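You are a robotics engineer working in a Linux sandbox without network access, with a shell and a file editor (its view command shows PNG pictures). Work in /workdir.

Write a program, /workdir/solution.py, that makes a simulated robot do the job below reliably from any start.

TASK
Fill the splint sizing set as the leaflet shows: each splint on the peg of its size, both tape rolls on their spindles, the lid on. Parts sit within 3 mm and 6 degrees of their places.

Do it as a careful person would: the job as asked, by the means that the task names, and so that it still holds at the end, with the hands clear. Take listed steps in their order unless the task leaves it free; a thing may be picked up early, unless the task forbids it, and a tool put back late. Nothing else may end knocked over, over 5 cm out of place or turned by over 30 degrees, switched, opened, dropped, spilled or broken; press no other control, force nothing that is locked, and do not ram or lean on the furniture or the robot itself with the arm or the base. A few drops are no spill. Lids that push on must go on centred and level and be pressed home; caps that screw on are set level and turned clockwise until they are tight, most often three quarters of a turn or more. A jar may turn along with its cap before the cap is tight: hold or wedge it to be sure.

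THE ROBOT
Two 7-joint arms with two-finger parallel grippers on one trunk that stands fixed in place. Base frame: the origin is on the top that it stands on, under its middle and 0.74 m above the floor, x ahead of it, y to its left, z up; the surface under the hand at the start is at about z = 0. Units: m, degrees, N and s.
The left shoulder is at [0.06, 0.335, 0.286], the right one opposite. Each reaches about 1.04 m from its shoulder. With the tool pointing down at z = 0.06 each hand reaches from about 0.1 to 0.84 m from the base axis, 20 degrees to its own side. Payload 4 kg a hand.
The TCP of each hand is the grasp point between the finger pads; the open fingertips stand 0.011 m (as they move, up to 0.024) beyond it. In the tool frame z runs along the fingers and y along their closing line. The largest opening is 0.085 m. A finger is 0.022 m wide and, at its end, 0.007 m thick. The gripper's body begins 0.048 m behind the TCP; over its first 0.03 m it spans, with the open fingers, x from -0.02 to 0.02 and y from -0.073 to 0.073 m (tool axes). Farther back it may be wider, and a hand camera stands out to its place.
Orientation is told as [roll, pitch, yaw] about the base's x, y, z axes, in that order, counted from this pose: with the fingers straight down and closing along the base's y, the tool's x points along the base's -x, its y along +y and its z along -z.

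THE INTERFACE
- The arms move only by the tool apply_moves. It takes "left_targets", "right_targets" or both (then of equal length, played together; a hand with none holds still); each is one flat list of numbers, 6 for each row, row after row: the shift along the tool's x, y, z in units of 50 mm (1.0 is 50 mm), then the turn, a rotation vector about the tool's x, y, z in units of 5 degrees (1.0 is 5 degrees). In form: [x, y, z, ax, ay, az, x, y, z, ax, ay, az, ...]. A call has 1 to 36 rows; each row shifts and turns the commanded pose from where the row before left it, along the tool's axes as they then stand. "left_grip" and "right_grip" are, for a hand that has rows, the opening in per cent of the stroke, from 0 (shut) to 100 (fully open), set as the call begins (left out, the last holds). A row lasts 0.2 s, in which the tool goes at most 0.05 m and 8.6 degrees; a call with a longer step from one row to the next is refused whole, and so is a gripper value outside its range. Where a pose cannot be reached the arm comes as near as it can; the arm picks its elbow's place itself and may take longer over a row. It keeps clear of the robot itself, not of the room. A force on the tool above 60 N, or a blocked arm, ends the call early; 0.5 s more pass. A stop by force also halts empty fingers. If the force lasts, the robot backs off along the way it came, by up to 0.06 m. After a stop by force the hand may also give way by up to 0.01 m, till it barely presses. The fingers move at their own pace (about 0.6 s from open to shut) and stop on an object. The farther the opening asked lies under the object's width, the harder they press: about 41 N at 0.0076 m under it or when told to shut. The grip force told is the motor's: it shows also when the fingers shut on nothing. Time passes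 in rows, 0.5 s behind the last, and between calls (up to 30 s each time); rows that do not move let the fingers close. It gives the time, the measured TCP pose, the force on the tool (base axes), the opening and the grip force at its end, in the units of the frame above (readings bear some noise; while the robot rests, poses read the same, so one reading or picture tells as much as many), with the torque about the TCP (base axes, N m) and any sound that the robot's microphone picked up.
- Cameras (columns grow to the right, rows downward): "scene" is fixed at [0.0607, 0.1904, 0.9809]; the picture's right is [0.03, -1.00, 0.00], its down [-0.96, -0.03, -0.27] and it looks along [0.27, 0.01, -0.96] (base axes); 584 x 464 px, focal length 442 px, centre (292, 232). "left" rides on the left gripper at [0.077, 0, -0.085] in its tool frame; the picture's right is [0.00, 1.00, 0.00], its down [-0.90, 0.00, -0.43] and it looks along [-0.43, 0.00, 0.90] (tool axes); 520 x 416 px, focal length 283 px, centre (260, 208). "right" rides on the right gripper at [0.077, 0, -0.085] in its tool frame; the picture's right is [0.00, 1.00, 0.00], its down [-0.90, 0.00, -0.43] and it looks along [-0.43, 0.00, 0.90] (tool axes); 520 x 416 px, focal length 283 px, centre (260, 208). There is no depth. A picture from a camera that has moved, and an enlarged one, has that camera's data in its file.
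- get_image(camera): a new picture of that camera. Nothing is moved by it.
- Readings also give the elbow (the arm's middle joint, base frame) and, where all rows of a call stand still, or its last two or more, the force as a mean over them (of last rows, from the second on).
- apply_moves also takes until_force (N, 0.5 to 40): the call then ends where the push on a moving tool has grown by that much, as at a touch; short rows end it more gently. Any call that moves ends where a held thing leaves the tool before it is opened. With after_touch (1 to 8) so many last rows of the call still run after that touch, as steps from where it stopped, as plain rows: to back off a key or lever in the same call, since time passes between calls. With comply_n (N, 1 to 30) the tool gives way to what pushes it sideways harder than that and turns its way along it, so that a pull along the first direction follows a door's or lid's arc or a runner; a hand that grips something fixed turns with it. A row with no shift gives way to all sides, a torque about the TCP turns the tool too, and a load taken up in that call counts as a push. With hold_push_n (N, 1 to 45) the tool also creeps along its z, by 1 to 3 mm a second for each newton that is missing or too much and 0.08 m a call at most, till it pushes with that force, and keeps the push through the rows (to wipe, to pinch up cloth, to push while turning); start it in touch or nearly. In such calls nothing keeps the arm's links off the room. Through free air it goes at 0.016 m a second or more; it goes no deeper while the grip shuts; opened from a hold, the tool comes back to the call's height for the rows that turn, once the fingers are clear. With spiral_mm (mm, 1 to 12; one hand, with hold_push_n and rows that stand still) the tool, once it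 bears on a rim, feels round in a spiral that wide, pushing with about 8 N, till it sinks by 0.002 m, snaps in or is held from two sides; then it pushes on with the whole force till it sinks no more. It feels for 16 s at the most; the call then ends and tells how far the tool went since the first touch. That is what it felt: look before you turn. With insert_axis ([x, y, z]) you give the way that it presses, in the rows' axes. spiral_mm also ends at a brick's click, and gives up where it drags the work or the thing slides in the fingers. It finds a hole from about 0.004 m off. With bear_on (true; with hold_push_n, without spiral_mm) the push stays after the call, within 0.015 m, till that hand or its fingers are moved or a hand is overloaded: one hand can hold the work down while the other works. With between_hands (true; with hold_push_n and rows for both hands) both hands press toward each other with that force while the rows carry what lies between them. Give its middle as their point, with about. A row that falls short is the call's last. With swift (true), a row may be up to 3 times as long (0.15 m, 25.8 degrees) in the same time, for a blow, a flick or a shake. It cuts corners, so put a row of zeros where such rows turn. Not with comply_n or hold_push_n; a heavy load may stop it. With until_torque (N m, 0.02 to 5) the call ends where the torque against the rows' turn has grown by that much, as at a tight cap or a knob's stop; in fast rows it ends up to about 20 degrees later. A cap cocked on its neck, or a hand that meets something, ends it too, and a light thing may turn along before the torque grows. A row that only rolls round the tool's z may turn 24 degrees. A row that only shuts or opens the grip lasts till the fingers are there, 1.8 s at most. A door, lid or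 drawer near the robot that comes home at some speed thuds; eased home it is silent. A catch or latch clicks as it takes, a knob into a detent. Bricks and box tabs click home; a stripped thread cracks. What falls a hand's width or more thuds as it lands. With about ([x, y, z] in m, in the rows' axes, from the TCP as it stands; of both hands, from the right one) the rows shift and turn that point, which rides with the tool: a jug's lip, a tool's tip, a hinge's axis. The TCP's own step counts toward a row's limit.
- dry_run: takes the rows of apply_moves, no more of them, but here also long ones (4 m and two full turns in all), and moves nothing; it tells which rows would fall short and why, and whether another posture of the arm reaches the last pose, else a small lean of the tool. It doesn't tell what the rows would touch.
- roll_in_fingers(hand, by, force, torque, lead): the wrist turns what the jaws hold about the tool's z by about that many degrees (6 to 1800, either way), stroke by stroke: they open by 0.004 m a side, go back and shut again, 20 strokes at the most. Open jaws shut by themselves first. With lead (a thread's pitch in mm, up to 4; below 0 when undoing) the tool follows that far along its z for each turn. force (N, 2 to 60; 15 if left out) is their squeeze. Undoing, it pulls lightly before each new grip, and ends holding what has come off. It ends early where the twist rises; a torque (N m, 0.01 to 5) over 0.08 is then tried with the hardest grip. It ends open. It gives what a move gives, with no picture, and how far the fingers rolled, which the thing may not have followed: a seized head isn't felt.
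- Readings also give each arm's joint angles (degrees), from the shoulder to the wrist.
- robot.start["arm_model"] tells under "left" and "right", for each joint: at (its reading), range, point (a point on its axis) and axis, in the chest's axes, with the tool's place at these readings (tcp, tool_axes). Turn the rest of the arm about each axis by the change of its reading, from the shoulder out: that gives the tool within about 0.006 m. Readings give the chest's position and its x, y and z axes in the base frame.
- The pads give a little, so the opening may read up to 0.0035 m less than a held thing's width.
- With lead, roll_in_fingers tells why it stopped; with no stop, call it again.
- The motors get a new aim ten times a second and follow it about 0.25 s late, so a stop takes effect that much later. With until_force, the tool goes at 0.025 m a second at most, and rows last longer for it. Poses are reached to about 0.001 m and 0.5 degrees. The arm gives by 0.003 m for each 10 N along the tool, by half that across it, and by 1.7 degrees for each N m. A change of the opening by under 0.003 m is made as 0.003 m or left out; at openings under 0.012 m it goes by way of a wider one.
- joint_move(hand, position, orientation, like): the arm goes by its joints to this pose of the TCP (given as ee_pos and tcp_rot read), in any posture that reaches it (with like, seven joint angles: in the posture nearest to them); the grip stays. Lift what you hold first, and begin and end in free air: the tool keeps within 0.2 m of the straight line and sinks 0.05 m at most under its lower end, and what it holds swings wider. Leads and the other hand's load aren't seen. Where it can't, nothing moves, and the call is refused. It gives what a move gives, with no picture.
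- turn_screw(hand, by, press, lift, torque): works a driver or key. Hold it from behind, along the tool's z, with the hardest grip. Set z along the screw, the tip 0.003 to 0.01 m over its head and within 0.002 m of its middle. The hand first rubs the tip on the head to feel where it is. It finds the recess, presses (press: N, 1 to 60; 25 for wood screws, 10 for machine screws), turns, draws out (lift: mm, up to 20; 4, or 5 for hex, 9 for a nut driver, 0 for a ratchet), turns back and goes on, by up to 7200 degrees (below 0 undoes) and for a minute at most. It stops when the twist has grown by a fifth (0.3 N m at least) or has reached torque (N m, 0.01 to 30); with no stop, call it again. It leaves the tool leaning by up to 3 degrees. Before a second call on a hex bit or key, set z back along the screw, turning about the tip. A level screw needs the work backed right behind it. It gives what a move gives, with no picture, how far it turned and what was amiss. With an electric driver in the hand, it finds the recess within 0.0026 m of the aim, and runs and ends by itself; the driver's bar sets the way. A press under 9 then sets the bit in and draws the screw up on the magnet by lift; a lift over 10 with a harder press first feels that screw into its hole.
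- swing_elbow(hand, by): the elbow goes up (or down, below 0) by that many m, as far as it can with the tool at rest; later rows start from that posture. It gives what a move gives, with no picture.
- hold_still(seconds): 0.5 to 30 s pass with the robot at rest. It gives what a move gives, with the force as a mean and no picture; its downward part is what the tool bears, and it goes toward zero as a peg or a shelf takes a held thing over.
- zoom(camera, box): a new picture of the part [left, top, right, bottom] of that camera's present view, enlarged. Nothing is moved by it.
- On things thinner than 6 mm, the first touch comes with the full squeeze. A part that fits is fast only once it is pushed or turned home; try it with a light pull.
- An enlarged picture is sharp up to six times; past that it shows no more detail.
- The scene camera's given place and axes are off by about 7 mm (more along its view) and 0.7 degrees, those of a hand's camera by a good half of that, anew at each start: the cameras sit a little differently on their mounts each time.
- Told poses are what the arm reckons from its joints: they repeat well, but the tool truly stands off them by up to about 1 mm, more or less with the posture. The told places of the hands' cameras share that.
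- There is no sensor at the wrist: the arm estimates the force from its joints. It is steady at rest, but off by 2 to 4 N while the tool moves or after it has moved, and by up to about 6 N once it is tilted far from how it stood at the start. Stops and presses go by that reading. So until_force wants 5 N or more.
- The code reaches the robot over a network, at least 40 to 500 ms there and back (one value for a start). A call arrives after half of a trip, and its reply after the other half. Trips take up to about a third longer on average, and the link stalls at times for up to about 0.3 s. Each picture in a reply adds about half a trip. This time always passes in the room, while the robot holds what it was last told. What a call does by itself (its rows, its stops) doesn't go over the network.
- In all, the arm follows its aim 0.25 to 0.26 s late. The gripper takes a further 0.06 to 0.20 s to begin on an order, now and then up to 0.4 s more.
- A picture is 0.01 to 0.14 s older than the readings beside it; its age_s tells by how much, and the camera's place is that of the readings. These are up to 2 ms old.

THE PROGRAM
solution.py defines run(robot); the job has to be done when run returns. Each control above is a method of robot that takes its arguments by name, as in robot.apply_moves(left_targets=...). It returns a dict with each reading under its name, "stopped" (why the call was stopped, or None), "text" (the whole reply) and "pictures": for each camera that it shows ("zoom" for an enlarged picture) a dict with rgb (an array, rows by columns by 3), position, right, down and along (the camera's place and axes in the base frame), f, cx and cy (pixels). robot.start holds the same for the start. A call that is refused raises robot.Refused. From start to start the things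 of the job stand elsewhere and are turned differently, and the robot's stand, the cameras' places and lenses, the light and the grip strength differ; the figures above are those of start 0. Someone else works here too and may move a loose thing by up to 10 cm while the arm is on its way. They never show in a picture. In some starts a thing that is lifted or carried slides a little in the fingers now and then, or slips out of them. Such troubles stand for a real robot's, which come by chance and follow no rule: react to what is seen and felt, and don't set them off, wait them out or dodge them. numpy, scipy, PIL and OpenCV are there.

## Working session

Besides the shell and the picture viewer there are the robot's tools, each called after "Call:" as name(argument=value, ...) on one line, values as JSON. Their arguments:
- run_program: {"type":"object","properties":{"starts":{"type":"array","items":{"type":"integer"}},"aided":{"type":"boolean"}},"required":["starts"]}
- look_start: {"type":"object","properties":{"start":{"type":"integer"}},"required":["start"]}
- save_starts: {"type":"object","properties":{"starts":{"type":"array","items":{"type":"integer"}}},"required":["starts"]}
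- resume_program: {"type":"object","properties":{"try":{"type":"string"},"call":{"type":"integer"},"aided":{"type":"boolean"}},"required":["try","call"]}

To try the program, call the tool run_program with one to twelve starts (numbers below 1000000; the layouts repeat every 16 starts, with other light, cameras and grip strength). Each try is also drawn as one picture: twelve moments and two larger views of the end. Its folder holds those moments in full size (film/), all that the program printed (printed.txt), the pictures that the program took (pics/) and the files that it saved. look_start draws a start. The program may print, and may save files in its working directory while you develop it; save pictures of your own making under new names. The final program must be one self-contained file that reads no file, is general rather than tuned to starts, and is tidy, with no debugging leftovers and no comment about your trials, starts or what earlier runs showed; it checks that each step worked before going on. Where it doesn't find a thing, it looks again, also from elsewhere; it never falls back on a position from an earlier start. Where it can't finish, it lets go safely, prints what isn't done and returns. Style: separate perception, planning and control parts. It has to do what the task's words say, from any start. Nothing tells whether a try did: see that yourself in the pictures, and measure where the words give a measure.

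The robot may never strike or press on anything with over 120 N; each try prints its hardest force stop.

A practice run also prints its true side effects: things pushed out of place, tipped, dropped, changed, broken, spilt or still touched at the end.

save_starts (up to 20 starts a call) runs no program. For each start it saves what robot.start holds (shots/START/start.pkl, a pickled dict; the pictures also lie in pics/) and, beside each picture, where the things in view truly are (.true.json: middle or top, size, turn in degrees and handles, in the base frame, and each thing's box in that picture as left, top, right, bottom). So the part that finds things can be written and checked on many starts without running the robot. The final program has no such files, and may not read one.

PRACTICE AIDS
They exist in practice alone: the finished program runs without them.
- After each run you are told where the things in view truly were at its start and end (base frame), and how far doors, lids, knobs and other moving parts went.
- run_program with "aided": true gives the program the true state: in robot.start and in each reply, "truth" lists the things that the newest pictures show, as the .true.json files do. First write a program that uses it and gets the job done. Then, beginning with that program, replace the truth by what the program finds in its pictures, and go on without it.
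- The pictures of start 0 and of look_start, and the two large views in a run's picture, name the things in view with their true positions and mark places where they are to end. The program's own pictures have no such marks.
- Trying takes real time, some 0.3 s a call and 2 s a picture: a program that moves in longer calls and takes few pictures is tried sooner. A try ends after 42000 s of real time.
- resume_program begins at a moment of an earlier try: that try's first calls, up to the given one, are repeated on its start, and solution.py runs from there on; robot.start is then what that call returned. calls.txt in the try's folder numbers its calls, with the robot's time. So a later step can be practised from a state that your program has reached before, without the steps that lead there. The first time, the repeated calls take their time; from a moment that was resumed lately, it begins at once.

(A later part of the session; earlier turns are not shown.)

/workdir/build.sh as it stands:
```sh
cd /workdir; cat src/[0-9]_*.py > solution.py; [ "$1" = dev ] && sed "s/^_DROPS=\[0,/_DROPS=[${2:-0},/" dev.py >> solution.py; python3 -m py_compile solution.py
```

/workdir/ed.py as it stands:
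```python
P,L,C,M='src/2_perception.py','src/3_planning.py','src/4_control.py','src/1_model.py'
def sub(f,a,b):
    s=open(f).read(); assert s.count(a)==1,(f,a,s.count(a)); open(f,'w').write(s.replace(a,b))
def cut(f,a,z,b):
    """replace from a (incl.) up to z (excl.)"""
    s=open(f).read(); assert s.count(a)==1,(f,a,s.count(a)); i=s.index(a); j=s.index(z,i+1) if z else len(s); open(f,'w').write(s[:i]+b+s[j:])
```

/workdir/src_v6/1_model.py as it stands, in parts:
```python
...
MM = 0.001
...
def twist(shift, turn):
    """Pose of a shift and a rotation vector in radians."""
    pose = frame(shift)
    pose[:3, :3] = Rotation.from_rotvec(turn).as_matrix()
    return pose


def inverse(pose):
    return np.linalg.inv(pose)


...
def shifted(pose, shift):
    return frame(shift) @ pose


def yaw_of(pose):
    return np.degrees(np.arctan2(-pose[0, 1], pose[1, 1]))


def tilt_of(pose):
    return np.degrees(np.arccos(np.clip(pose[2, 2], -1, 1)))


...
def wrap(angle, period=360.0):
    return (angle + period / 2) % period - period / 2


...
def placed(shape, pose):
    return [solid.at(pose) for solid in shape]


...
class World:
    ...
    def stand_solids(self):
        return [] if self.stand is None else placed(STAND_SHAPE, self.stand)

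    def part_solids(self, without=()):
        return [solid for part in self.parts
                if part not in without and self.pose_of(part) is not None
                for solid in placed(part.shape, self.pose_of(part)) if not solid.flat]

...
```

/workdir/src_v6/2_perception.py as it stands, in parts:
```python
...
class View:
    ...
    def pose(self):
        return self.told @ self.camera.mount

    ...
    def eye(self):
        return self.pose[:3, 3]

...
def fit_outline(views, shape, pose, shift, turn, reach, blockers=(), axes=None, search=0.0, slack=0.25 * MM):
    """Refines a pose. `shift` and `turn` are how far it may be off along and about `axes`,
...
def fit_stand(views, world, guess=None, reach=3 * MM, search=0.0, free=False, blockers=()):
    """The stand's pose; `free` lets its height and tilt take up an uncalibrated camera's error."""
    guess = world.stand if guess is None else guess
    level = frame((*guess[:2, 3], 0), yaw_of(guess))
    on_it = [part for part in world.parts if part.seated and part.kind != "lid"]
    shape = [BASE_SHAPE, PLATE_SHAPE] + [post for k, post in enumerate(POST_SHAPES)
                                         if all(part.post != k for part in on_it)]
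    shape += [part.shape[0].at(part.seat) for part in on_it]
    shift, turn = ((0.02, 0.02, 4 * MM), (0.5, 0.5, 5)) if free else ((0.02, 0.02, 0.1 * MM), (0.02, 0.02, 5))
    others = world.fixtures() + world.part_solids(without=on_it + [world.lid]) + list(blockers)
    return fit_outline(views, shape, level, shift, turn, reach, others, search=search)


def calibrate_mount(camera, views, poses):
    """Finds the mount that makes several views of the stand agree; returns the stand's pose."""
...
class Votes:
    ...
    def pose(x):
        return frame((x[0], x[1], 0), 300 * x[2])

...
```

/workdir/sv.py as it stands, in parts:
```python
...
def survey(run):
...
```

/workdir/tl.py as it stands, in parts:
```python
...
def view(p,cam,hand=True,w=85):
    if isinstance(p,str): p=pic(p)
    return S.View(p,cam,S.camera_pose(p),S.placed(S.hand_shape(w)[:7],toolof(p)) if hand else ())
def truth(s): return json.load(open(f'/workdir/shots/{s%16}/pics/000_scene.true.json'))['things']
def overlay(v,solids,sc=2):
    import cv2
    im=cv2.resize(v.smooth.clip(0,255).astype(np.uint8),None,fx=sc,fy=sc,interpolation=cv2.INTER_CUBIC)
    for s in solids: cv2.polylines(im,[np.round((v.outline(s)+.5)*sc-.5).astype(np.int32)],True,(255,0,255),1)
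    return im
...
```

Call:
run_program(starts=[100,101,102,103,104,105,106,107,108,109,110,111])

```text
start 100: the program ran to its end; ended at 636 s after 536 calls; force stops 0; side effects: none; picture: runs/027_start100/film.png
truly, at the start (base frame, m): sizing stand middle [0.355, 0.211, 0.025], turned -135.0 degrees; white mallet splint middle [0.512, 0.311, 0.02], turned 78.0 degrees; yellow mallet splint middle [0.251, 0.091, 0.021], turned 131.0 degrees; orange mallet splint middle [0.156, 0.032, 0.022], turned -22.0 degrees; red mallet splint middle [0.239, 0.41, 0.023], turned -121.0 degrees; purple mallet splint middle [0.21, 0.22, 0.024], turned -51.0 degrees; blue mallet splint middle [0.145, 0.181, 0.025], turned 170.0 degrees; green mallet splint middle [0.651, 0.237, 0.026], turned -98.0 degrees; black mallet splint middle [0.31, 0.388, 0.027], turned 7.0 degrees; strapping tape roll middle [0.463, 0.359, 0.013], turned -55.0 degrees; strapping tape roll middle [0.259, 0.332, 0.013], turned 179.0 degrees; sizing set lid middle [0.467, 0.099, 0.047], turned -135.0 degrees; sizing set leaflet middle [0.588, -0.04, 0.133], turned -133.0 degrees
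truly, at the end (base frame, m): sizing stand middle [0.355, 0.211, 0.025], turned -135.0 degrees; white mallet splint middle [0.407, 0.302, 0.042], turned -135.0 degrees; yellow mallet splint middle [0.375, 0.27, 0.043], turned -135.0 degrees; orange mallet splint middle [0.342, 0.237, 0.044], turned -134.0 degrees; red mallet splint middle [0.31, 0.205, 0.045], turned -135.0 degrees; purple mallet splint middle [0.448, 0.262, 0.046], turned -135.0 degrees; blue mallet splint middle [0.416, 0.229, 0.047], turned -136.0 degrees; green mallet splint middle [0.383, 0.197, 0.048], turned -134.0 degrees; black mallet splint middle [0.351, 0.164, 0.049], turned -135.0 degrees; strapping tape roll middle [0.31, 0.124, 0.035], turned -136.0 degrees; strapping tape roll middle [0.269, 0.166, 0.035], turned 141.0 degrees; sizing set lid middle [0.355, 0.212, 0.061], turned -135.0 degrees; sizing set leaflet middle [0.588, -0.04, 0.133], turned -133.0 degrees
blue splint (size 6): the fingers have missed the blue splint (size 6)
The set is filled and closed.

start 101: the program ran to its end; ended at 696 s after 516 calls; force stops 0; side effects: none; picture: runs/027_start101/film.png
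truly, at the start (base frame, m): sizing stand middle [0.37, 0.218, 0.025], turned -135.0 degrees; white mallet splint middle [0.655, 0.236, 0.02], turned -147.0 degrees; yellow mallet splint middle [0.219, 0.078, 0.021], turned 2.0 degrees; orange mallet splint middle [0.347, 0.007, 0.022], turned -93.0 degrees; red mallet splint middle [0.508, 0.36, 0.023], turned 1.0 degrees; purple mallet splint middle [0.068, 0.056, 0.024], turned -103.0 degrees; blue mallet splint middle [0.308, 0.327, 0.025], turned 27.0 degrees; green mallet splint middle [0.516, 0.451, 0.026], turned 53.0 degrees; strapping tape roll middle [0.586, 0.287, 0.013], turned 125.0 degrees; strapping tape roll middle [0.221, 0.236, 0.013], turned -56.0 degrees; sizing set lid middle [0.492, 0.125, 0.047], turned -133.0 degrees; sizing set leaflet middle [0.618, -0.012, 0.133], turned -137.0 degrees
truly, at the end (base frame, m): sizing stand middle [0.37, 0.218, 0.025], turned -135.0 degrees; white mallet splint middle [0.423, 0.309, 0.042], turned -135.0 degrees; yellow mallet splint middle [0.39, 0.277, 0.043], turned -137.0 degrees; orange mallet splint middle [0.357, 0.245, 0.044], turned -136.0 degrees; red mallet splint middle [0.324, 0.212, 0.045], turned -135.0 degrees; purple mallet splint middle [0.464, 0.268, 0.046], turned -135.0 degrees; blue mallet splint middle [0.431, 0.235, 0.047], turned -135.0 degrees; green mallet splint middle [0.398, 0.203, 0.048], turned -134.0 degrees; black mallet splint middle [0.365, 0.171, 0.049], turned -135.0 degrees; strapping tape roll middle [0.284, 0.173, 0.035], turned 50.0 degrees; strapping tape roll middle [0.324, 0.132, 0.035], turned -83.0 degrees; sizing set lid middle [0.369, 0.218, 0.061], turned -135.0 degrees; sizing set leaflet middle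 [0.618, -0.012, 0.133], turned -137.0 degrees; set sleeves carton middle [0.237, -0.414, 0.06], turned -133.0 degrees
The set is filled and closed.

start 102: the program ran to its end; ended at 926 s after 943 calls; force stops 0; side effects: none; picture: runs/027_start102/film.png
truly, at the start (base frame, m): sizing stand middle [0.31, 0.19, 0.025], turned -131.0 degrees; white mallet splint middle [0.562, 0.513, 0.02], turned 35.0 degrees; yellow mallet splint middle [0.113, 0.119, 0.021], turned 42.0 degrees; orange mallet splint middle [0.165, 0.255, 0.022], turned 73.0 degrees; red mallet splint middle [0.474, 0.408, 0.023], turned -70.0 degrees; purple mallet splint middle [0.333, -0.105, 0.024], turned -144.0 degrees; blue mallet splint middle [0.195, 0.06, 0.025], turned -149.0 degrees; green mallet splint middle [0.38, 0.47, 0.026], turned 93.0 degrees; black mallet splint middle [0.445, 0.356, 0.027], turned 162.0 degrees; strapping tape roll middle [0.289, 0.377, 0.013], turned 77.0 degrees; strapping tape roll middle [0.25, -0.004, 0.013], turned 5.0 degrees; sizing set lid middle [0.547, 0.181, 0.047], turned -135.0 degrees; sizing set leaflet middle [0.569, -0.065, 0.133], turned -136.0 degrees
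truly, at the end (base frame, m): sizing stand middle [0.31, 0.19, 0.025], turned -131.0 degrees; white mallet splint middle [0.357, 0.285, 0.042], turned -131.0 degrees; yellow mallet splint middle [0.327, 0.251, 0.043], turned -132.0 degrees; orange mallet splint middle [0.296, 0.216, 0.044], turned -132.0 degrees; red mallet splint middle [0.266, 0.182, 0.045], turned -130.0 degrees; purple mallet splint middle [0.401, 0.247, 0.046], turned -130.0 degrees; blue mallet splint middle [0.37, 0.212, 0.047], turned -133.0 degrees; green mallet splint middle [0.34, 0.177, 0.048], turned -132.0 degrees; black mallet splint middle [0.309, 0.143, 0.049], turned -132.0 degrees; strapping tape roll middle [0.271, 0.101, 0.035], turned 102.0 degrees; strapping tape roll middle [0.227, 0.139, 0.035], turned -18.0 degrees; sizing set lid middle [0.311, 0.191, 0.061], turned -131.0 degrees; sizing set leaflet middle [0.569, -0.065, 0.133], turned -136.0 degrees
black splint (size 8): the stand cannot be made out
black splint (size 8): the stand cannot be made out
black splint (size 8): the stand cannot be made out
black splint (size 8): the stand cannot be made out
black splint (size 8): the stand cannot be made out
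The set is filled and closed.

start 103: the program ran to its end; ended at 587 s after 477 calls; force stops 0; side effects: none; picture: runs/027_start103/film.png
truly, at the start (base frame, m): sizing stand middle [0.325, 0.27, 0.025], turned -137.0 degrees; white mallet splint middle [0.548, 0.357, 0.02], turned 28.0 degrees; yellow mallet splint middle [0.168, 0.339, 0.021], turned -27.0 degrees; orange mallet splint middle [0.039, 0.115, 0.022], turned -159.0 degrees; red mallet splint middle [0.552, 0.561, 0.023], turned -179.0 degrees; purple mallet splint middle [0.093, 0.216, 0.024], turned -75.0 degrees; blue mallet splint middle [0.263, -0.035, 0.025], turned -86.0 degrees; green mallet splint middle [0.511, 0.467, 0.026], turned 20.0 degrees; black mallet splint middle [0.601, 0.375, 0.027], turned -171.0 degrees; strapping tape roll middle [0.189, 0.44, 0.013], turned 63.0 degrees; strapping tape roll middle [0.209, 0.029, 0.013], turned -5.0 degrees; sizing set lid middle [0.434, 0.14, 0.047], turned -139.0 degrees; sizing set leaflet middle [0.546, -0.02, 0.133], turned -137.0 degrees
truly, at the end (base frame, m): sizing stand middle [0.325, 0.27, 0.025], turned -137.0 degrees; white mallet splint middle [0.381, 0.36, 0.042], turned -137.0 degrees; yellow mallet splint middle [0.347, 0.328, 0.043], turned -137.0 degrees; orange mallet splint middle [0.314, 0.298, 0.044], turned -136.0 degrees; red mallet splint middle [0.28, 0.266, 0.045], turned -136.0 degrees; purple mallet splint middle [0.42, 0.318, 0.046], turned -137.0 degrees; blue mallet splint middle [0.387, 0.286, 0.047], turned -137.0 degrees; green mallet splint middle [0.353, 0.255, 0.048], turned -137.0 degrees; black mallet splint middle [0.32, 0.223, 0.049], turned -137.0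 degrees; strapping tape roll middle [0.277, 0.185, 0.035], turned 58.0 degrees; strapping tape roll middle [0.238, 0.227, 0.035], turned -40.0 degrees; sizing set lid middle [0.326, 0.27, 0.061], turned -137.0 degrees; sizing set leaflet middle [0.546, -0.02, 0.133], turned -137.0 degrees
The set is filled and closed.

start 104: the program ran to its end; ended at 754 s after 610 calls; force stops 0; side effects: none; picture: runs/027_start104/film.png
truly, at the start (base frame, m): sizing stand middle [0.367, 0.232, 0.025], turned -137.0 degrees; white mallet splint middle [0.57, 0.272, 0.02], turned -145.0 degrees; yellow mallet splint middle [0.115, 0.04, 0.021], turned -5.0 degrees; orange mallet splint middle [0.254, 0.016, 0.022], turned -175.0 degrees; red mallet splint middle [0.424, 0.519, 0.023], turned -139.0 degrees; purple mallet splint middle [0.285, 0.056, 0.024], turned 12.0 degrees; blue mallet splint middle [0.155, 0.093, 0.025], turned 5.0 degrees; green mallet splint middle [0.61, 0.304, 0.026], turned 168.0 degrees; black mallet splint middle [0.352, 0.378, 0.027], turned -1.0 degrees; strapping tape roll middle [0.553, 0.355, 0.013], turned 168.0 degrees; strapping tape roll middle [0.201, -0.092, 0.013], turned 50.0 degrees; sizing set lid middle [0.463, 0.117, 0.047], turned -135.0 degrees; sizing set leaflet middle [0.609, -0.027, 0.133], turned -133.0 degrees
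truly, at the end (base frame, m): sizing stand middle [0.367, 0.232, 0.025], turned -137.0 degrees; white mallet splint middle [0.424, 0.322, 0.042], turned -138.0 degrees; yellow mallet splint middle [0.39, 0.29, 0.043], turned -139.0 degrees; orange mallet splint middle [0.356, 0.259, 0.044], turned -137.0 degrees; red mallet splint middle [0.322, 0.228, 0.045], turned -137.0 degrees; purple mallet splint middle [0.462, 0.279, 0.046], turned -137.0 degrees; blue mallet splint middle [0.429, 0.247, 0.047], turned -138.0 degrees; green mallet splint middle [0.395, 0.216, 0.048], turned -135.0 degrees; black mallet splint middle [0.361, 0.185, 0.049], turned -138.0 degrees; strapping tape roll middle [0.318, 0.147, 0.035], turned 93.0 degrees; strapping tape roll middle [0.28, 0.19, 0.035], turned 92.0 degrees; sizing set lid middle [0.368, 0.231, 0.061], turned -138.0 degrees; sizing set leaflet middle [0.609, -0.027, 0.133], turned -133.0 degrees; set sleeves carton middle [0.237, -0.414, 0.06], turned -133.0 degrees
blue splint (size 6): the right arm was stopped (stopped in row 4 (right hand): the held thing left the tool; the commanded pose is now the measured one)
The set is filled and closed.

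start 105: the program ran to its end; ended at 767 s after 515 calls; force stops 0; side effects: none; picture: runs/027_start105/film.png
truly, at the start (base frame, m): sizing stand middle [0.279, 0.314, 0.025], turned -57.0 degrees; white mallet splint middle [0.487, 0.359, 0.02], turned -21.0 degrees; yellow mallet splint middle [0.315, -0.036, 0.021], turned 120.0 degrees; orange mallet splint middle [0.084, 0.041, 0.022], turned 73.0 degrees; red mallet splint middle [0.424, 0.392, 0.023], turned 128.0 degrees; purple mallet splint middle [0.14, 0.208, 0.024], turned 13.0 degrees; blue mallet splint middle [0.123, -0.005, 0.025], turned -155.0 degrees; green mallet splint middle [0.613, 0.241, 0.026], turned -87.0 degrees; black mallet splint middle [0.549, 0.543, 0.027], turned 60.0 degrees; strapping tape roll middle [0.546, 0.288, 0.013], turned 81.0 degrees; strapping tape roll middle [0.217, 0.156, 0.013], turned -18.0 degrees; sizing set lid middle [0.413, 0.115, 0.047], turned -138.0 degrees; sizing set leaflet middle [0.599, -0.023, 0.133], turned -135.0 degrees
truly, at the end (base frame, m): sizing stand middle [0.279, 0.314, 0.025], turned -57.0 degrees; white mallet splint middle [0.2, 0.385, 0.042], turned -57.0 degrees; yellow mallet splint middle [0.225, 0.346, 0.043], turned -57.0 degrees; orange mallet splint middle [0.25, 0.308, 0.044], turned -57.0 degrees; red mallet splint middle [0.275, 0.269, 0.045], turned -57.0 degrees; purple mallet splint middle [0.248, 0.417, 0.046], turned -57.0 degrees; blue mallet splint middle [0.274, 0.377, 0.047], turned -57.0 degrees; green mallet splint middle [0.298, 0.339, 0.048], turned -57.0 degrees; black mallet splint middle [0.324, 0.301, 0.049], turned -58.0 degrees; strapping tape roll middle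 [0.305, 0.221, 0.035], turned 18.0 degrees; strapping tape roll middle [0.354, 0.252, 0.035], turned -63.0 degrees; sizing set lid middle [0.28, 0.314, 0.061], turned -57.0 degrees; set sleeves carton middle [0.237, -0.414, 0.06], turned -133.0 degrees
black splint (size 8): the fingers have missed the black splint (size 8)
The set is filled and closed.

start 106: the program ran to its end; ended at 477 s after 443 calls; force stops 0; side effects: none; picture: runs/027_start106/film.png
truly, at the start (base frame, m): sizing stand middle [0.336, 0.299, 0.025], turned 158.0 degrees; white mallet splint middle [0.62, 0.475, 0.02], turned -175.0 degrees; yellow mallet splint middle [0.088, 0.103, 0.021], turned -139.0 degrees; orange mallet splint middle [0.244, 0.098, 0.022], turned 43.0 degrees; red mallet splint middle [0.558, 0.293, 0.023], turned 30.0 degrees; purple mallet splint middle [0.178, 0.026, 0.024], turned 160.0 degrees; blue mallet splint middle [0.18, -0.043, 0.025], turned 9.0 degrees; green mallet splint middle [0.591, 0.249, 0.026], turned 128.0 degrees; black mallet splint middle [0.412, 0.457, 0.027], turned -46.0 degrees; strapping tape roll middle [0.497, 0.419, 0.013], turned 97.0 degrees; strapping tape roll middle [0.256, -0.025, 0.013], turned -161.0 degrees; sizing set lid middle [0.466, 0.112, 0.047], turned -134.0 degrees; sizing set leaflet middle [0.546, -0.083, 0.133], turned -133.0 degrees
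truly, at the end (base frame, m): sizing stand middle [0.336, 0.299, 0.025], turned 158.0 degrees; white mallet splint middle [0.441, 0.287, 0.042], turned 158.0 degrees; yellow mallet splint middle [0.399, 0.304, 0.043], turned 158.0 degrees; orange mallet splint middle [0.356, 0.321, 0.044], turned 159.0 degrees; red mallet splint middle [0.313, 0.338, 0.045], turned 159.0 degrees; purple mallet splint middle [0.42, 0.233, 0.046], turned 158.0 degrees; blue mallet splint middle [0.377, 0.25, 0.047], turned 159.0 degrees; green mallet splint middle [0.335, 0.267, 0.048], turned 158.0 degrees; black mallet splint middle [0.291, 0.285, 0.049], turned 161.0 degrees; strapping tape roll middle [0.239, 0.306, 0.035], turned 33.0 degrees; strapping tape roll middle [0.261, 0.36, 0.035], turned -53.0 degrees; sizing set lid middle [0.336, 0.299, 0.061], turned 159.0 degrees; set sleeves carton middle [0.237, -0.414, 0.06], turned -133.0 degrees; sizing set leaflet middle [0.546, -0.083, 0.133], turned -133.0 degrees
The set is filled and closed.

start 107: the program ran to its end; ended at 607 s after 483 calls; force stops 0; side effects: none; picture: runs/027_start107/film.png
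truly, at the start (base frame, m): sizing stand middle [0.244, 0.2, 0.025], turned 151.0 degrees; white mallet splint middle [0.378, 0.593, 0.02], turned 92.0 degrees; yellow mallet splint middle [0.34, 0.343, 0.021], turned 34.0 degrees; orange mallet splint middle [0.215, 0.047, 0.022], turned 145.0 degrees; red mallet splint middle [0.396, 0.278, 0.023], turned -18.0 degrees; purple mallet splint middle [0.248, -0.032, 0.024], turned -43.0 degrees; blue mallet splint middle [0.151, -0.064, 0.025], turned 13.0 degrees; green mallet splint middle [0.606, 0.345, 0.026], turned 15.0 degrees; black mallet splint middle [0.459, 0.475, 0.027], turned 148.0 degrees; strapping tape roll middle [0.455, 0.348, 0.013], turned 166.0 degrees; strapping tape roll middle [0.319, -0.08, 0.013], turned -114.0 degrees; sizing set lid middle [0.486, 0.113, 0.047], turned -133.0 degrees; sizing set leaflet middle [0.592, -0.038, 0.133], turned -135.0 degrees
truly, at the end (base frame, m): sizing stand middle [0.245, 0.2, 0.025], turned 151.0 degrees; white mallet splint middle [0.348, 0.175, 0.042], turned 152.0 degrees; yellow mallet splint middle [0.308, 0.198, 0.043], turned 150.0 degrees; orange mallet splint middle [0.266, 0.22, 0.044], turned 151.0 degrees; red mallet splint middle [0.227, 0.242, 0.045], turned 152.0 degrees; purple mallet splint middle [0.32, 0.124, 0.046], turned 153.0 degrees; blue mallet splint middle [0.28, 0.146, 0.047], turned 151.0 degrees; green mallet splint middle [0.239, 0.168, 0.048], turned 151.0 degrees; black mallet splint middle [0.199, 0.19, 0.049], turned 151.0 degrees; strapping tape roll middle [0.149, 0.219, 0.035], turned 42.0 degrees; strapping tape roll middle [0.177, 0.27, 0.035], turned -124.0 degrees; sizing set lid middle [0.245, 0.199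, 0.061], turned -28.0 degrees; sizing set leaflet middle [0.592, -0.038, 0.133], turned -135.0 degrees
The set is filled and closed.

start 108: the program ran to its end; ended at 594 s after 499 calls; force stops 0; side effects: none; picture: runs/027_start108/film.png
truly, at the start (base frame, m): sizing stand middle [0.35, 0.188, 0.025], turned 64.0 degrees; white mallet splint middle [0.572, 0.069, 0.02], turned 161.0 degrees; yellow mallet splint middle [0.192, 0.238, 0.021], turned -24.0 degrees; orange mallet splint middle [0.19, 0.032, 0.022], turned 13.0 degrees; red mallet splint middle [0.583, -0.106, 0.023], turned -112.0 degrees; purple mallet splint middle [0.041, -0.082, 0.024], turned -98.0 degrees; blue mallet splint middle [0.222, -0.013, 0.025], turned -169.0 degrees; green mallet splint middle [0.505, 0.057, 0.026], turned 168.0 degrees; black mallet splint middle [0.701, 0.112, 0.027], turned 94.0 degrees; strapping tape roll middle [0.633, 0.145, 0.013], turned -91.0 degrees; strapping tape roll middle [0.127, 0.002, 0.013], turned 17.0 degrees; sizing set lid middle [0.35, -0.11, 0.047], turned 180.0 degrees; sizing set leaflet middle [0.356, -0.294, 0.133], turned 178.0 degrees
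truly, at the end (base frame, m): sizing stand middle [0.35, 0.188, 0.025], turned 64.0 degrees; white mallet splint middle [0.332, 0.083, 0.042], turned 64.0 degrees; yellow mallet splint middle [0.352, 0.126, 0.043], turned 65.0 degrees; orange mallet splint middle [0.371, 0.167, 0.044], turned 64.0 degrees; red mallet splint middle [0.392, 0.208, 0.045], turned 65.0 degrees; purple mallet splint middle [0.279, 0.108, 0.046], turned 64.0 degrees; blue mallet splint middle [0.299, 0.15, 0.047], turned 64.0 degrees; green mallet splint middle [0.319, 0.191, 0.048], turned 65.0 degrees; black mallet splint middle [0.339, 0.233, 0.049], turned 63.0 degrees; strapping tape roll middle [0.416, 0.259, 0.035], turned -104.0 degrees; strapping tape roll middle [0.364, 0.284, 0.035], turned -50.0 degrees; sizing set lid middle [0.35, 0.188, 0.061], turned -116.0 degrees; sizing set leaflet middle [0.356, -0.294, 0.133], turned 178.0 degrees
The set is filled and closed.

start 109: the program ran to its end; ended at 646 s after 500 calls; force stops 0; side effects: none; picture: runs/027_start109/film.png
truly, at the start (base frame, m): sizing stand middle [0.335, 0.204, 0.025], turned -134.0 degrees; white mallet splint middle [0.52, 0.27, 0.02], turned 151.0 degrees; yellow mallet splint middle [0.119, 0.212, 0.021], turned -117.0 degrees; orange mallet splint middle [0.176, 0.285, 0.022], turned 43.0 degrees; red mallet splint middle [0.416, 0.395, 0.023], turned 95.0 degrees; purple mallet splint middle [0.2, 0.066, 0.024], turned -68.0 degrees; blue mallet splint middle [0.271, 0.349, 0.025], turned 67.0 degrees; green mallet splint middle [0.596, 0.242, 0.026], turned -146.0 degrees; black mallet splint middle [0.531, 0.536, 0.027], turned 3.0 degrees; strapping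 tape roll middle [0.629, 0.332, 0.013], turned -31.0 degrees; strapping tape roll middle [0.156, -0.008, 0.013], turned 118.0 degrees; sizing set lid middle [0.459, 0.11, 0.047], turned -135.0 degrees; sizing set leaflet middle [0.595, -0.031, 0.133], turned -134.0 degrees
truly, at the end (base frame, m): sizing stand middle [0.335, 0.205, 0.025], turned -134.0 degrees; white mallet splint middle [0.386, 0.298, 0.042], turned -135.0 degrees; yellow mallet splint middle [0.354, 0.265, 0.043], turned -134.0 degrees; orange mallet splint middle [0.322, 0.231, 0.044], turned -134.0 degrees; red mallet splint middle [0.29, 0.199, 0.045], turned -135.0 degrees; purple mallet splint middle [0.428, 0.257, 0.046], turned -133.0 degrees; blue mallet splint middle [0.396, 0.224, 0.047], turned -135.0 degrees; green mallet splint middle [0.364, 0.191, 0.048], turned -135.0 degrees; black mallet splint middle [0.331, 0.158, 0.049], turned -135.0 degrees; strapping tape roll middle [0.249, 0.158, 0.035], turned -58.0 degrees; strapping tape roll middle [0.291, 0.117, 0.035], turned -179.0 degrees; sizing set lid middle [0.336, 0.206, 0.061], turned -134.0 degrees; sizing set leaflet middle [0.595, -0.031, 0.133], turned -134.0 degrees; set sleeves carton middle [0.237, -0.414, 0.06], turned -133.0 degrees
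The set is filled and closed.

start 110: the program ran to its end; ended at 622 s after 504 calls; force stops 0; side effects: none; picture: runs/027_start110/film.png
truly, at the start (base frame, m): sizing stand middle [0.366, 0.222, 0.025], turned -132.0 degrees; white mallet splint middle [0.299, 0.296, 0.02], turned 39.0 degrees; yellow mallet splint middle [0.206, 0.091, 0.021], turned -144.0 degrees; orange mallet splint middle [0.308, -0.054, 0.022], turned -127.0 degrees; red mallet splint middle [0.578, 0.391, 0.023], turned 142.0 degrees; purple mallet splint middle [0.146, 0.204, 0.024], turned -64.0 degrees; blue mallet splint middle [0.217, -0.04, 0.025], turned 107.0 degrees; green mallet splint middle [0.686, 0.243, 0.026], turned -172.0 degrees; black mallet splint middle [0.591, 0.301, 0.027], turned -24.0 degrees; strapping tape roll middle [0.227, 0.352, 0.013], turned -33.0 degrees; strapping tape roll middle [0.237, -0.103, 0.013], turned -143.0 degrees; sizing set lid middle [0.482, 0.115, 0.047], turned -134.0 degrees; sizing set leaflet middle [0.593, -0.027, 0.133], turned -135.0 degrees
truly, at the end (base frame, m): sizing stand middle [0.366, 0.222, 0.025], turned -132.0 degrees; white mallet splint middle [0.414, 0.316, 0.042], turned -132.0 degrees; yellow mallet splint middle [0.383, 0.282, 0.043], turned -133.0 degrees; orange mallet splint middle [0.353, 0.248, 0.044], turned -133.0 degrees; red mallet splint middle [0.322, 0.214, 0.045], turned -132.0 degrees; purple mallet splint middle [0.457, 0.278, 0.046], turned -132.0 degrees; blue mallet splint middle [0.426, 0.243, 0.047], turned -133.0 degrees; green mallet splint middle [0.396, 0.209, 0.048], turned -132.0 degrees; black mallet splint middle [0.365, 0.175, 0.049],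 turned -130.0 degrees; strapping tape roll middle [0.326, 0.134, 0.035], turned -21.0 degrees; strapping tape roll middle [0.282, 0.172, 0.035], turned -119.0 degrees; sizing set lid middle [0.367, 0.223, 0.061], turned -132.0 degrees; sizing set leaflet middle [0.593, -0.027, 0.133], turned -135.0 degrees
green splint (size 7): the fingers have missed the green splint (size 7)
The set is filled and closed.

start 111: the program ran to its end; ended at 843 s after 514 calls; force stops 0; side effects: none; picture: runs/027_start111/film.png
truly, at the start (base frame, m): sizing stand middle [0.332, 0.254, 0.025], turned -135.0 degrees; white mallet splint middle [0.34, 0.418, 0.02], turned 34.0 degrees; yellow mallet splint middle [0.101, 0.158, 0.021], turned 108.0 degrees; orange mallet splint middle [0.139, 0.106, 0.022], turned -144.0 degrees; red mallet splint middle [0.532, 0.318, 0.023], turned -147.0 degrees; purple mallet splint middle [0.22, 0.408, 0.024], turned 134.0 degrees; blue mallet splint middle [0.112, 0.052, 0.025], turned -82.0 degrees; green mallet splint middle [0.502, 0.27, 0.026], turned -47.0 degrees; black mallet splint middle [0.327, 0.49, 0.027], turned 77.0 degrees; strapping tape roll middle [0.585, 0.284, 0.013], turned -81.0 degrees; strapping tape roll middle [0.125, 0.254, 0.013], turned -123.0 degrees; sizing set lid middle [0.406, 0.115, 0.047], turned -137.0 degrees; sizing set leaflet middle [0.587, 0.036, 0.133], turned -136.0 degrees
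truly, at the end (base frame, m): sizing stand middle [0.332, 0.254, 0.025], turned -135.0 degrees; white mallet splint middle [0.384, 0.346, 0.042], turned -135.0 degrees; yellow mallet splint middle [0.352, 0.313, 0.043], turned -134.0 degrees; orange mallet splint middle [0.32, 0.281, 0.044], turned -136.0 degrees; red mallet splint middle [0.286, 0.248, 0.045], turned -135.0 degrees; purple mallet splint middle [0.425, 0.305, 0.046], turned -134.0 degrees; blue mallet splint middle [0.393, 0.272, 0.047], turned -136.0 degrees; green mallet splint middle [0.36, 0.24, 0.048], turned -135.0 degrees; black mallet splint middle [0.328, 0.207, 0.049], turned -135.0 degrees; strapping tape roll middle [0.246, 0.209, 0.035], turned -161.0 degrees; strapping tape roll middle [0.286, 0.167, 0.035], turned 54.0 degrees; sizing set lid middle [0.332, 0.254, 0.061], turned -135.0 degrees; sizing set leaflet middle [0.587, 0.036, 0.133], turned -136.0 degrees; set sleeves carton middle [0.202, -0.378, 0.06], turned -133.0 degrees
The set is filled and closed.
```

```bash
cd /workdir; cat > t28.py <<'E'
from tl import *
from sv import survey
run='027_start102'
w,views,votes=survey(run); print(w.stand[:3,3],S.yaw_of(w.stand))
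fs=sorted(glob.glob(f'runs/{run}/pics/*.png'),key=lambda f:int(os.path.basename(f).split('_')[0]))
fs=[f for f in fs if not os.path.basename(f).startswith('000')][9:]
cams={'left':views[0].camera,'right':views[4].camera}
ims=[]
for f in fs[:40]:
    k=f.split('_')[-1][:-4]
    if k not in cams: print(f); continue
    v=view(f,cams[k],w=60)
    fit=S.fit_stand([v],w,reach=.004,search=.014,free=True)
    print(os.path.basename(f),(v.eye*1e3).round(),(fit.pose[:3,3]*1e3).round(1),round(S.yaw_of(fit.pose),1),round(S.tilt_of(fit.pose),1),round(fit.support,2),round(fit.seen,2),round(v.edge_floor,1))
    if len(ims)<6: ims.append(overlay(v,S.placed(S.STAND_SHAPE,fit.pose),1))
Image.fromarray(np.vstack([np.hstack(ims[:3]),np.hstack(ims[3:])])).save('m.png')
E
python3 t28.py
```

```text
[0.315 0.185 0.   ] -131.99999999999997
044_left.png [259. 154. 263.] [296.7 190.5  -6. ] -130.6 0.3 0.43 0.8 3.6
049_left.png [231. 137. 368.] [303.9 192.7  16.6] -130.7 0.2 0.87 0.82 3.7
054_left.png [241. 177. 264.] [299.7 190.7  -2.8] -130.5 0.6 0.42 0.82 3.6
059_left.png [350. 148. 264.] [311.8 184.6  15.7] -130.6 0.5 0.93 0.85 3.5
063_left.png [389. 146. 367.] [312.4 183.7  15.5] -130.6 0.6 0.91 0.87 3.6
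068_left.png [375. 166. 264.] [314.8 185.6  15.5] -130.6 0.5 0.95 0.79 3.6
073_left.png [296. 245. 264.] [312.9 194.3   4.7] -131.8 0.5 0.33 0.82 3.6
077_left.png [287. 278. 368.] [314.7 197.4  16.2] -130.7 0.6 0.91 0.88 3.7
082_left.png [284. 255. 264.] [311.4 193.7   6.8] -131.9 1.2 0.38 0.8 3.6
086_left.png [290. 292. 368.] [314.9 197.3  16. ] -130.6 0.8 0.95 0.87 3.8
091_left.png [284. 254. 264.] [311.6 194.3   6.8] -131.9 0.6 0.36 0.81 3.6
095_left.png [291. 292. 367.] [315.1 197.   16. ] -130.7 0.6 0.94 0.86 3.8
100_left.png [284. 254. 264.] [311.2 194.    2.7] -132.0 0.3 0.35 0.81 3.6
104_left.png [291. 293. 368.] [315.1 197.3  16.1] -130.6 0.7 0.94 0.87 3.8
109_left.png [283. 254. 264.] [311.5 194.4   4. ] -132.0 0.5 0.37 0.81 3.6
116_left.png [284. 253. 264.] [310.7 193.5   6.4] -131.9 1.8 0.42 0.8 3.6
120_left.png [291. 293. 367.] [318.1 191.5   1.8] -130.7 0.5 0.47 0.87 3.7
125_left.png [284. 254. 264.] [311.3 193.8   4. ] -132.0 0.7 0.35 0.81 3.6
129_left.png [290. 292. 367.] [315.  197.2  16.1] -130.6 0.7 0.93 0.86 3.6
133_left.png [283. 254. 264.] [312.4 195.    6. ] -131.9 0.2 0.33 0.81 3.6
138_left.png [291. 294. 367.] [315.1 197.5  16.1] -130.6 0.6 0.92 0.88 3.8
142_left.png [284. 254. 264.] [310.9 193.7   6.4] -131.8 1.7 0.43 0.8 3.6
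147_left.png [291. 292. 367.] [315.  197.2  16.1] -130.7 0.6 0.94 0.86 3.7
151_left.png [283. 254. 264.] [313.8 193.    6.9] -130.7 0.6 0.45 0.79 3.5
156_left.png [290. 292. 367.] [314.9 197.   15.9] -130.6 0.7 0.93 0.88 3.7
160_left.png [284. 254. 264.] [311.8 195.   12.3] -131.5 0.7 0.52 0.8 3.5
164_left.png [291. 293. 368.] [315.1 197.5  16.2] -130.6 0.7 0.93 0.88 3.8
169_left.png [285. 255. 263.] [313.1 195.5   7.3] -132.0 0.7 0.35 0.81 3.5
173_left.png [290. 292. 368.] [315.  197.2  16.1] -130.6 0.7 0.94 0.87 3.8
177_left.png [284. 253. 264.] [312.1 194.2   5.1] -132.2 0.4 0.36 0.81 3.6
182_left.png [292. 292. 367.] [315.  197.2  15.9] -130.6 0.7 0.93 0.87 3.8
186_left.png [284. 254. 264.] [311.9 194.6   4.4] -131.8 0.4 0.35 0.81 3.5
190_left.png [290. 292. 367.] [315.2 197.3  15.9] -130.6 0.7 0.93 0.88 3.9
197_left.png [300. 261. 264.] [312.6 193.6   3.9] -132.0 0.2 0.39 0.8 3.6
202_left.png [379. 181. 264.] [315.  185.4  15.8] -130.6 0.6 0.94 0.79 3.6
206_left.png [270. 152. 264.] [304.3 190.2  16.1] -130.6 0.5 0.91 0.81 3.6
210_left.png [247. 128. 368.] [303.5 191.   16.6] -130.7 0.3 0.85 0.88 3.9
215_left.png [247. 159. 264.] [304.4 192.   15.6] -130.6 0.4 0.9 0.79 3.6
219_left.png [360. 160. 264.] [313.4 185.1  15.8] -130.6 0.5 0.94 0.84 3.5
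224_left.png [388. 143. 368.] [312.6 183.7  15.5] -130.6 0.6 0.93 0.87 3.6
```

View /workdir/m.png

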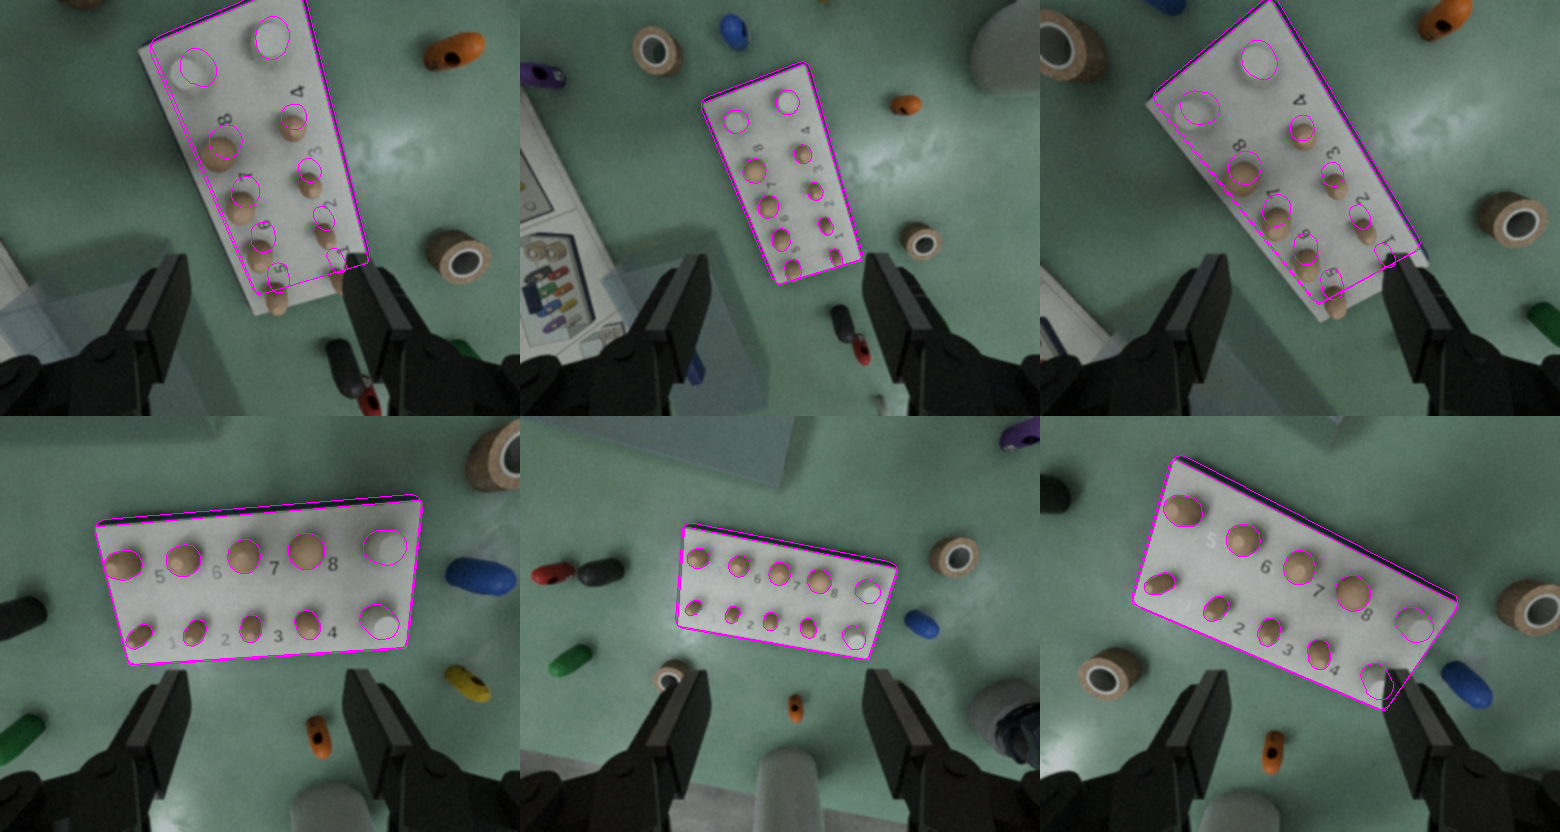

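```bash
cd /workdir; cat > e10.py <<'E'
from ed import *
sub(P,'''    return fit_outline(views, shape, level, shift, turn, reach, others, search=search)
''','''    sight = views[0].pose[:3, 2]
    fits = [fit_outline(views, shape, shifted(level, depth * MM * sight), shift, turn, reach, others, search=search)
            for depth in ((0, -8, 8, -16, 16, -24, 24) if free else (0,))]
    return max(fits, key=lambda fit: fit.support)
''')
E
python3 e10.py; sh build.sh; time python3 t28.py | awk '{print}' | head -24; grep -h calibrate_mount runs/0[12]*/dev.txt | sed 's/.*calibrate_mount//' | python3 -c "
import sys,re,numpy as np
a=np.array([[float(x) for x in re.findall(r'-?\d+\.\d*',l)[:6]] for l in sys.stdin]); print(len(a),a.std(0),abs(a).max(0))"
```

```text
[0.315 0.185 0.   ] -131.99999999999997
044_left.png [259. 154. 263.] [304.5 191.9  16. ] -130.6 0.5 0.9 0.77 3.6
049_left.png [231. 137. 368.] [303.8 192.7  16.8] -130.7 0.3 0.88 0.83 3.7
054_left.png [241. 177. 264.] [304.8 193.6  15.9] -130.6 0.5 0.89 0.8 3.6
059_left.png [350. 148. 264.] [311.8 184.6  15.7] -130.6 0.5 0.93 0.85 3.5
063_left.png [389. 146. 367.] [312.4 183.7  15.5] -130.6 0.6 0.91 0.87 3.6
068_left.png [375. 166. 264.] [314.8 185.6  15.5] -130.6 0.5 0.95 0.8 3.6
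073_left.png [296. 245. 264.] [313.5 196.8  16.1] -130.6 0.6 0.94 0.81 3.6
077_left.png [287. 278. 368.] [314.7 197.4  16.2] -130.7 0.6 0.91 0.88 3.7
082_left.png [284. 255. 264.] [312.2 197.3  16. ] -130.6 0.6 0.97 0.8 3.6
086_left.png [290. 292. 368.] [314.9 197.3  16. ] -130.6 0.8 0.95 0.87 3.8
091_left.png [284. 254. 264.] [312.  197.3  15.7] -130.7 0.6 0.96 0.8 3.6
095_left.png [291. 292. 367.] [315.1 197.   16. ] -130.7 0.6 0.94 0.86 3.8
100_left.png [284. 254. 264.] [311.9 197.3  15.8] -130.6 0.6 0.95 0.8 3.6
104_left.png [291. 293. 368.] [315.1 197.3  16.1] -130.6 0.7 0.94 0.87 3.8
109_left.png [283. 254. 264.] [311.8 197.4  15.9] -130.7 0.6 0.97 0.8 3.6
116_left.png [284. 253. 264.] [312.1 197.3  15.9] -130.6 0.6 0.96 0.8 3.6
120_left.png [291. 293. 367.] [315. 197.  16.] -130.6 0.7 0.93 0.86 3.7
125_left.png [284. 254. 264.] [312.  197.5  15.8] -130.6 0.6 0.96 0.8 3.6
129_left.png [290. 292. 367.] [315.  197.2  16.1] -130.6 0.7 0.93 0.86 3.6
133_left.png [283. 254. 264.] [312.1 197.5  15.8] -130.7 0.6 0.97 0.8 3.6
138_left.png [291. 294. 367.] [315.1 197.5  16.2] -130.6 0.6 0.93 0.87 3.8
142_left.png [284. 254. 264.] [312.  197.4  15.9] -130.6 0.6 0.97 0.8 3.6
147_left.png [291. 292. 367.] [315.  197.2  16.1] -130.7 0.6 0.94 0.86 3.7
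148 [2.47803094 2.40935411 4.60540912 2.5744591  1.98303064 1.42470298] [ 6.3  7.5 11.5  7.5  5.9 10.2]
real	0m23.415s
user	0m23.238s
sys	0m0.399s
```

```bash
cd /workdir; cat > t29.py <<'E'
from tl import *
from sv import survey
from multiprocessing import Pool
def job(run):
    s=int(run.split('start')[1]); w,views,votes=survey(run); rng=np.random.default_rng(s)
    T={t['name']:t for t in truth(s)}
    fs=sorted(glob.glob(f'runs/{run}/pics/*.png'),key=lambda f:int(os.path.basename(f).split('_')[0]))
    fs=[f for f in fs if not os.path.basename(f).startswith('000')][9:12]
    k=fs[0].split('_')[-1][:-4]; cam={'left':views[0].camera,'right':views[4].camera}[k]
    out=run
    # extreme mount error
    a=rng.uniform(0,6.28); cam.mount=S.twist((.009*np.cos(a),.009*np.sin(a),rng.choice([-.014,.014])),(0,0,0))
    out+=' extreme '+str([round(S.fit_stand([view(f,cam,w=60)],w,reach=.004,search=.025,free=True).support,2) for f in fs])
    cam.mount=np.eye(4)
    vs=[view(f,cam,w=60) for f in fs]; fits=[S.fit_stand([v],w,reach=.004,search=.025,free=True) for v in vs]
    st=S.calibrate_mount(cam,vs,[f.pose for f in fits])
    mount=cam.mount; res=[]
    for v,f in zip(vs,fits):
        true=v.told@mount@S.inverse(v.told)@f.pose
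        res.append(np.linalg.norm((true-st)[:3,3])*1e3)
    out+=f' sup {[round(f.support,2) for f in fits]} res {max(res):.1f}'
    if 'sizing set leaflet' in T:
        t=T['sizing set leaflet']; e=lambda p:f"{np.linalg.norm(p[:2,3]-t['centre'][:2])*1e3:.0f}/{S.wrap(S.yaw_of(p)-t['yaw']):.1f}"
        own=[v for v in views if v.camera is cam]; L=w.leaflet
        for reach in (.01,.006):
            f=S.fit_outline(own,[S.LEAFLET_FACE],L,(.02,.02,1e-4),(.02,.02,6),reach,w.stand_solids()+w.part_solids()+S.TRUNK); L=f.pose
        out+=f' leaf {e(w.leaflet)} -> {e(L)} sup {f.support:.2f} seen {f.seen:.2f}'
    return out
runs=[os.path.basename(r) for r in sorted(glob.glob('runs/02[0347]_*'))]
with Pool(2) as P:
    for r in P.map(job,runs): print(r.replace('np.float64',''))
E
time python3 t29.py
```

```text
020_start64 extreme [(0.93), (0.95), (0.92)] sup [(0.94), (0.95), (0.96)] res 0.2 leaf 1/-0.1 -> 5/-0.6 sup 0.97 seen 0.16
020_start65 extreme [(0.93), (0.95), (0.88)] sup [(0.93), (0.95), (0.92)] res 0.1 leaf 3/0.5 -> 5/-0.7 sup 0.94 seen 0.05
020_start66 extreme [(0.97), (0.92), (0.95)] sup [(0.98), (0.92), (0.95)] res 0.3 leaf 7/-0.5 -> 2/-0.8 sup 0.89 seen 0.18
020_start67 extreme [(0.92), (0.93), (0.93)] sup [(0.95), (0.93), (0.95)] res 0.4 leaf 7/1.8 -> 1/-0.6 sup 0.77 seen 0.83
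020_start68 extreme [(0.92), (0.93), (0.98)] sup [(0.92), (0.96), (0.97)] res 0.1 leaf 2/0.6 -> 7/0.3 sup 0.71 seen 0.05
020_start69 extreme [(0.93), (0.94), (0.96)] sup [(0.95), (0.96), (0.97)] res 0.3 leaf 2/-0.4 -> 6/0.5 sup 0.96 seen 0.14
020_start70 extreme [(0.94), (0.95), (0.97)] sup [(0.95), (0.96), (0.97)] res 0.2 leaf 0/-0.1 -> 1/1.1 sup 1.00 seen 0.05
020_start71 extreme [(0.92), (0.96), (0.98)] sup [(0.92), (0.95), (0.97)] res 0.2 leaf 3/0.0 -> 15/2.1 sup 0.60 seen 0.11
020_start72 extreme [(0.91), (0.94), (0.91)] sup [(0.91), (0.95), (0.95)] res 0.4 leaf 4/-0.6 -> 10/1.6 sup 0.37 seen 0.12
020_start73 extreme [(0.94), (0.94), (0.92)] sup [(0.94), (0.94), (0.96)] res 0.4 leaf 2/0.5 -> 11/-0.1 sup 0.71 seen 0.11
020_start74 extreme [(0.97), (0.96), (0.89)] sup [(0.96), (0.96), (0.92)] res 0.2 leaf 2/0.4 -> 6/2.1 sup 0.95 seen 0.08
020_start75 extreme [(0.96), (0.98), (0.95)] sup [(0.96), (0.97), (0.95)] res 0.2 leaf 4/0.1 -> 9/0.9 sup 0.97 seen 0.19
023_start83 extreme [(0.98), (0.92), (0.98)] sup [(0.97), (0.94), (0.97)] res 0.1 leaf 2/-0.3 -> 2/-0.1 sup 0.67 seen 0.72
023_start84 extreme [(0.95), (0.97), (0.96)] sup [(0.95), (0.97), (0.96)] res 0.1 leaf 2/0.7 -> 7/0.0 sup 0.92 seen 0.08
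023_start85 extreme [(0.91), (0.96), (0.96)] sup [(0.95), (0.96), (0.97)] res 0.2 leaf 3/1.9 -> 12/1.3 sup 1.00 seen 0.04
023_start87 extreme [(0.9), (0.97), (0.97)] sup [(0.9), (0.97), (0.97)] res 0.2 leaf 2/0.3 -> 7/0.2 sup 0.85 seen 0.08
023_start89 extreme [(0.92), (0.91), (0.94)] sup [(0.92), (0.91), (0.95)] res 0.3 leaf 2/-0.6 -> 6/0.2 sup 0.95 seen 0.23
023_start91 extreme [(0.96), (0.97), (0.94)] sup [(0.95), (0.96), (0.94)] res 0.3 leaf 3/-0.1 -> 3/-1.8 sup 0.68 seen 0.18
023_start92 extreme [(0.95), (0.93), (0.94)] sup [(0.95), (0.96), (0.96)] res 0.1 leaf 6/-0.2 -> 8/-0.7 sup 0.55 seen 0.16
023_start94 extreme [(0.94), (0.97), (0.97)] sup [(0.93), (0.96), (0.97)] res 0.3 leaf 4/-0.0 -> 5/0.0 sup 0.67 seen 0.05
024_start84 extreme [(0.96), (0.97), (0.95)] sup [(0.96), (0.97), (0.96)] res 0.2 leaf 3/0.7 -> 7/0.1 sup 0.92 seen 0.08
024_start86 extreme [(0.95), (0.95), (0.98)] sup [(0.95), (0.97), (0.98)] res 0.2 leaf 3/-0.7 -> 3/-0.0 sup 0.91 seen 0.18
024_start88 extreme [(0.9), (0.94), (0.94)] sup [(0.91), (0.94), (0.95)] res 0.2 leaf 6/0.0 -> 2/-1.3 sup 0.82 seen 0.15
024_start90 extreme [(0.97), (0.97), (0.94)] sup [(0.98), (0.97), (0.94)] res 0.3 leaf 3/0.6 -> 4/2.4 sup 1.00 seen 0.06
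024_start93 extreme [(0.95), (0.98), (0.93)] sup [(0.95), (0.98), (0.98)] res 0.2 leaf 4/-0.3 -> 4/-0.3 sup 1.00 seen 0.13
024_start94 extreme [(0.94), (0.98), (0.97)] sup [(0.94), (0.97), (0.98)] res 0.1 leaf 4/-0.0 -> 3/-0.6 sup 0.73 seen 0.05
027_start100 extreme [(0.92), (0.95), (0.94)] sup [(0.93), (0.97), (0.96)] res 0.2 leaf 2/0.3 -> 5/0.4 sup 1.00 seen 0.09
027_start101 extreme [(0.93), (0.95), (0.95)] sup [(0.95), (0.96), (0.96)] res 0.2 leaf 1/0.5 -> 5/0.5 sup 1.00 seen 0.03
027_start102 extreme [(0.89), (0.88), (0.89)] sup [(0.9), (0.88), (0.89)] res 0.5 leaf 3/-0.9 -> 7/0.4 sup 1.00 seen 0.08
027_start103 extreme [(0.92), (0.97), (0.98)] sup [(0.92), (0.98), (0.97)] res 0.2 leaf 1/0.3 -> 7/0.2 sup 0.80 seen 0.19
027_start104 extreme [(0.9), (0.94), (0.95)] sup [(0.91), (0.94), (0.95)] res 0.1 leaf 8/0.2 -> 6/0.2 sup 0.63 seen 0.07
027_start105 extreme [(0.97), (0.93), (0.94)] sup [(0.98), (0.96), (0.96)] res 0.3 leaf 2/-2.0 -> 4/-1.4 sup 0.86 seen 0.24
027_start106 extreme [(0.97), (0.96), (0.92)] sup [(0.97), (0.96), (0.93)] res 0.2 leaf 4/0.6 -> 4/0.6 sup 0.00 seen 0.00
027_start107 extreme [(0.97), (0.97), (0.94)] sup [(0.97), (0.97), (0.94)] res 0.3 leaf 7/3.1 -> 7/0.4 sup 0.90 seen 0.04
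027_start108 extreme [(0.9), (0.92), (0.97)] sup [(0.94), (0.95), (0.96)] res 0.1 leaf 4/0.7 -> 2/1.5 sup 0.97 seen 0.19
027_start109 extreme [(0.93), (0.97), (0.97)] sup [(0.94), (0.97), (0.97)] res 0.3 leaf 2/0.8 -> 2/-1.6 sup 0.92 seen 0.09
027_start110 extreme [(0.92), (0.96), (0.93)] sup [(0.93), (0.96), (0.97)] res 0.2 leaf 0/0.1 -> 3/-0.7 sup 0.90 seen 0.23
027_start111 extreme [(0.92), (0.96), (0.94)] sup [(0.95), (0.95), (0.95)] res 0.2 leaf 6/-1.0 -> 8/0.6 sup 0.94 seen 0.17
real	2m14.437s
user	4m6.339s
sys	0m7.303s
```

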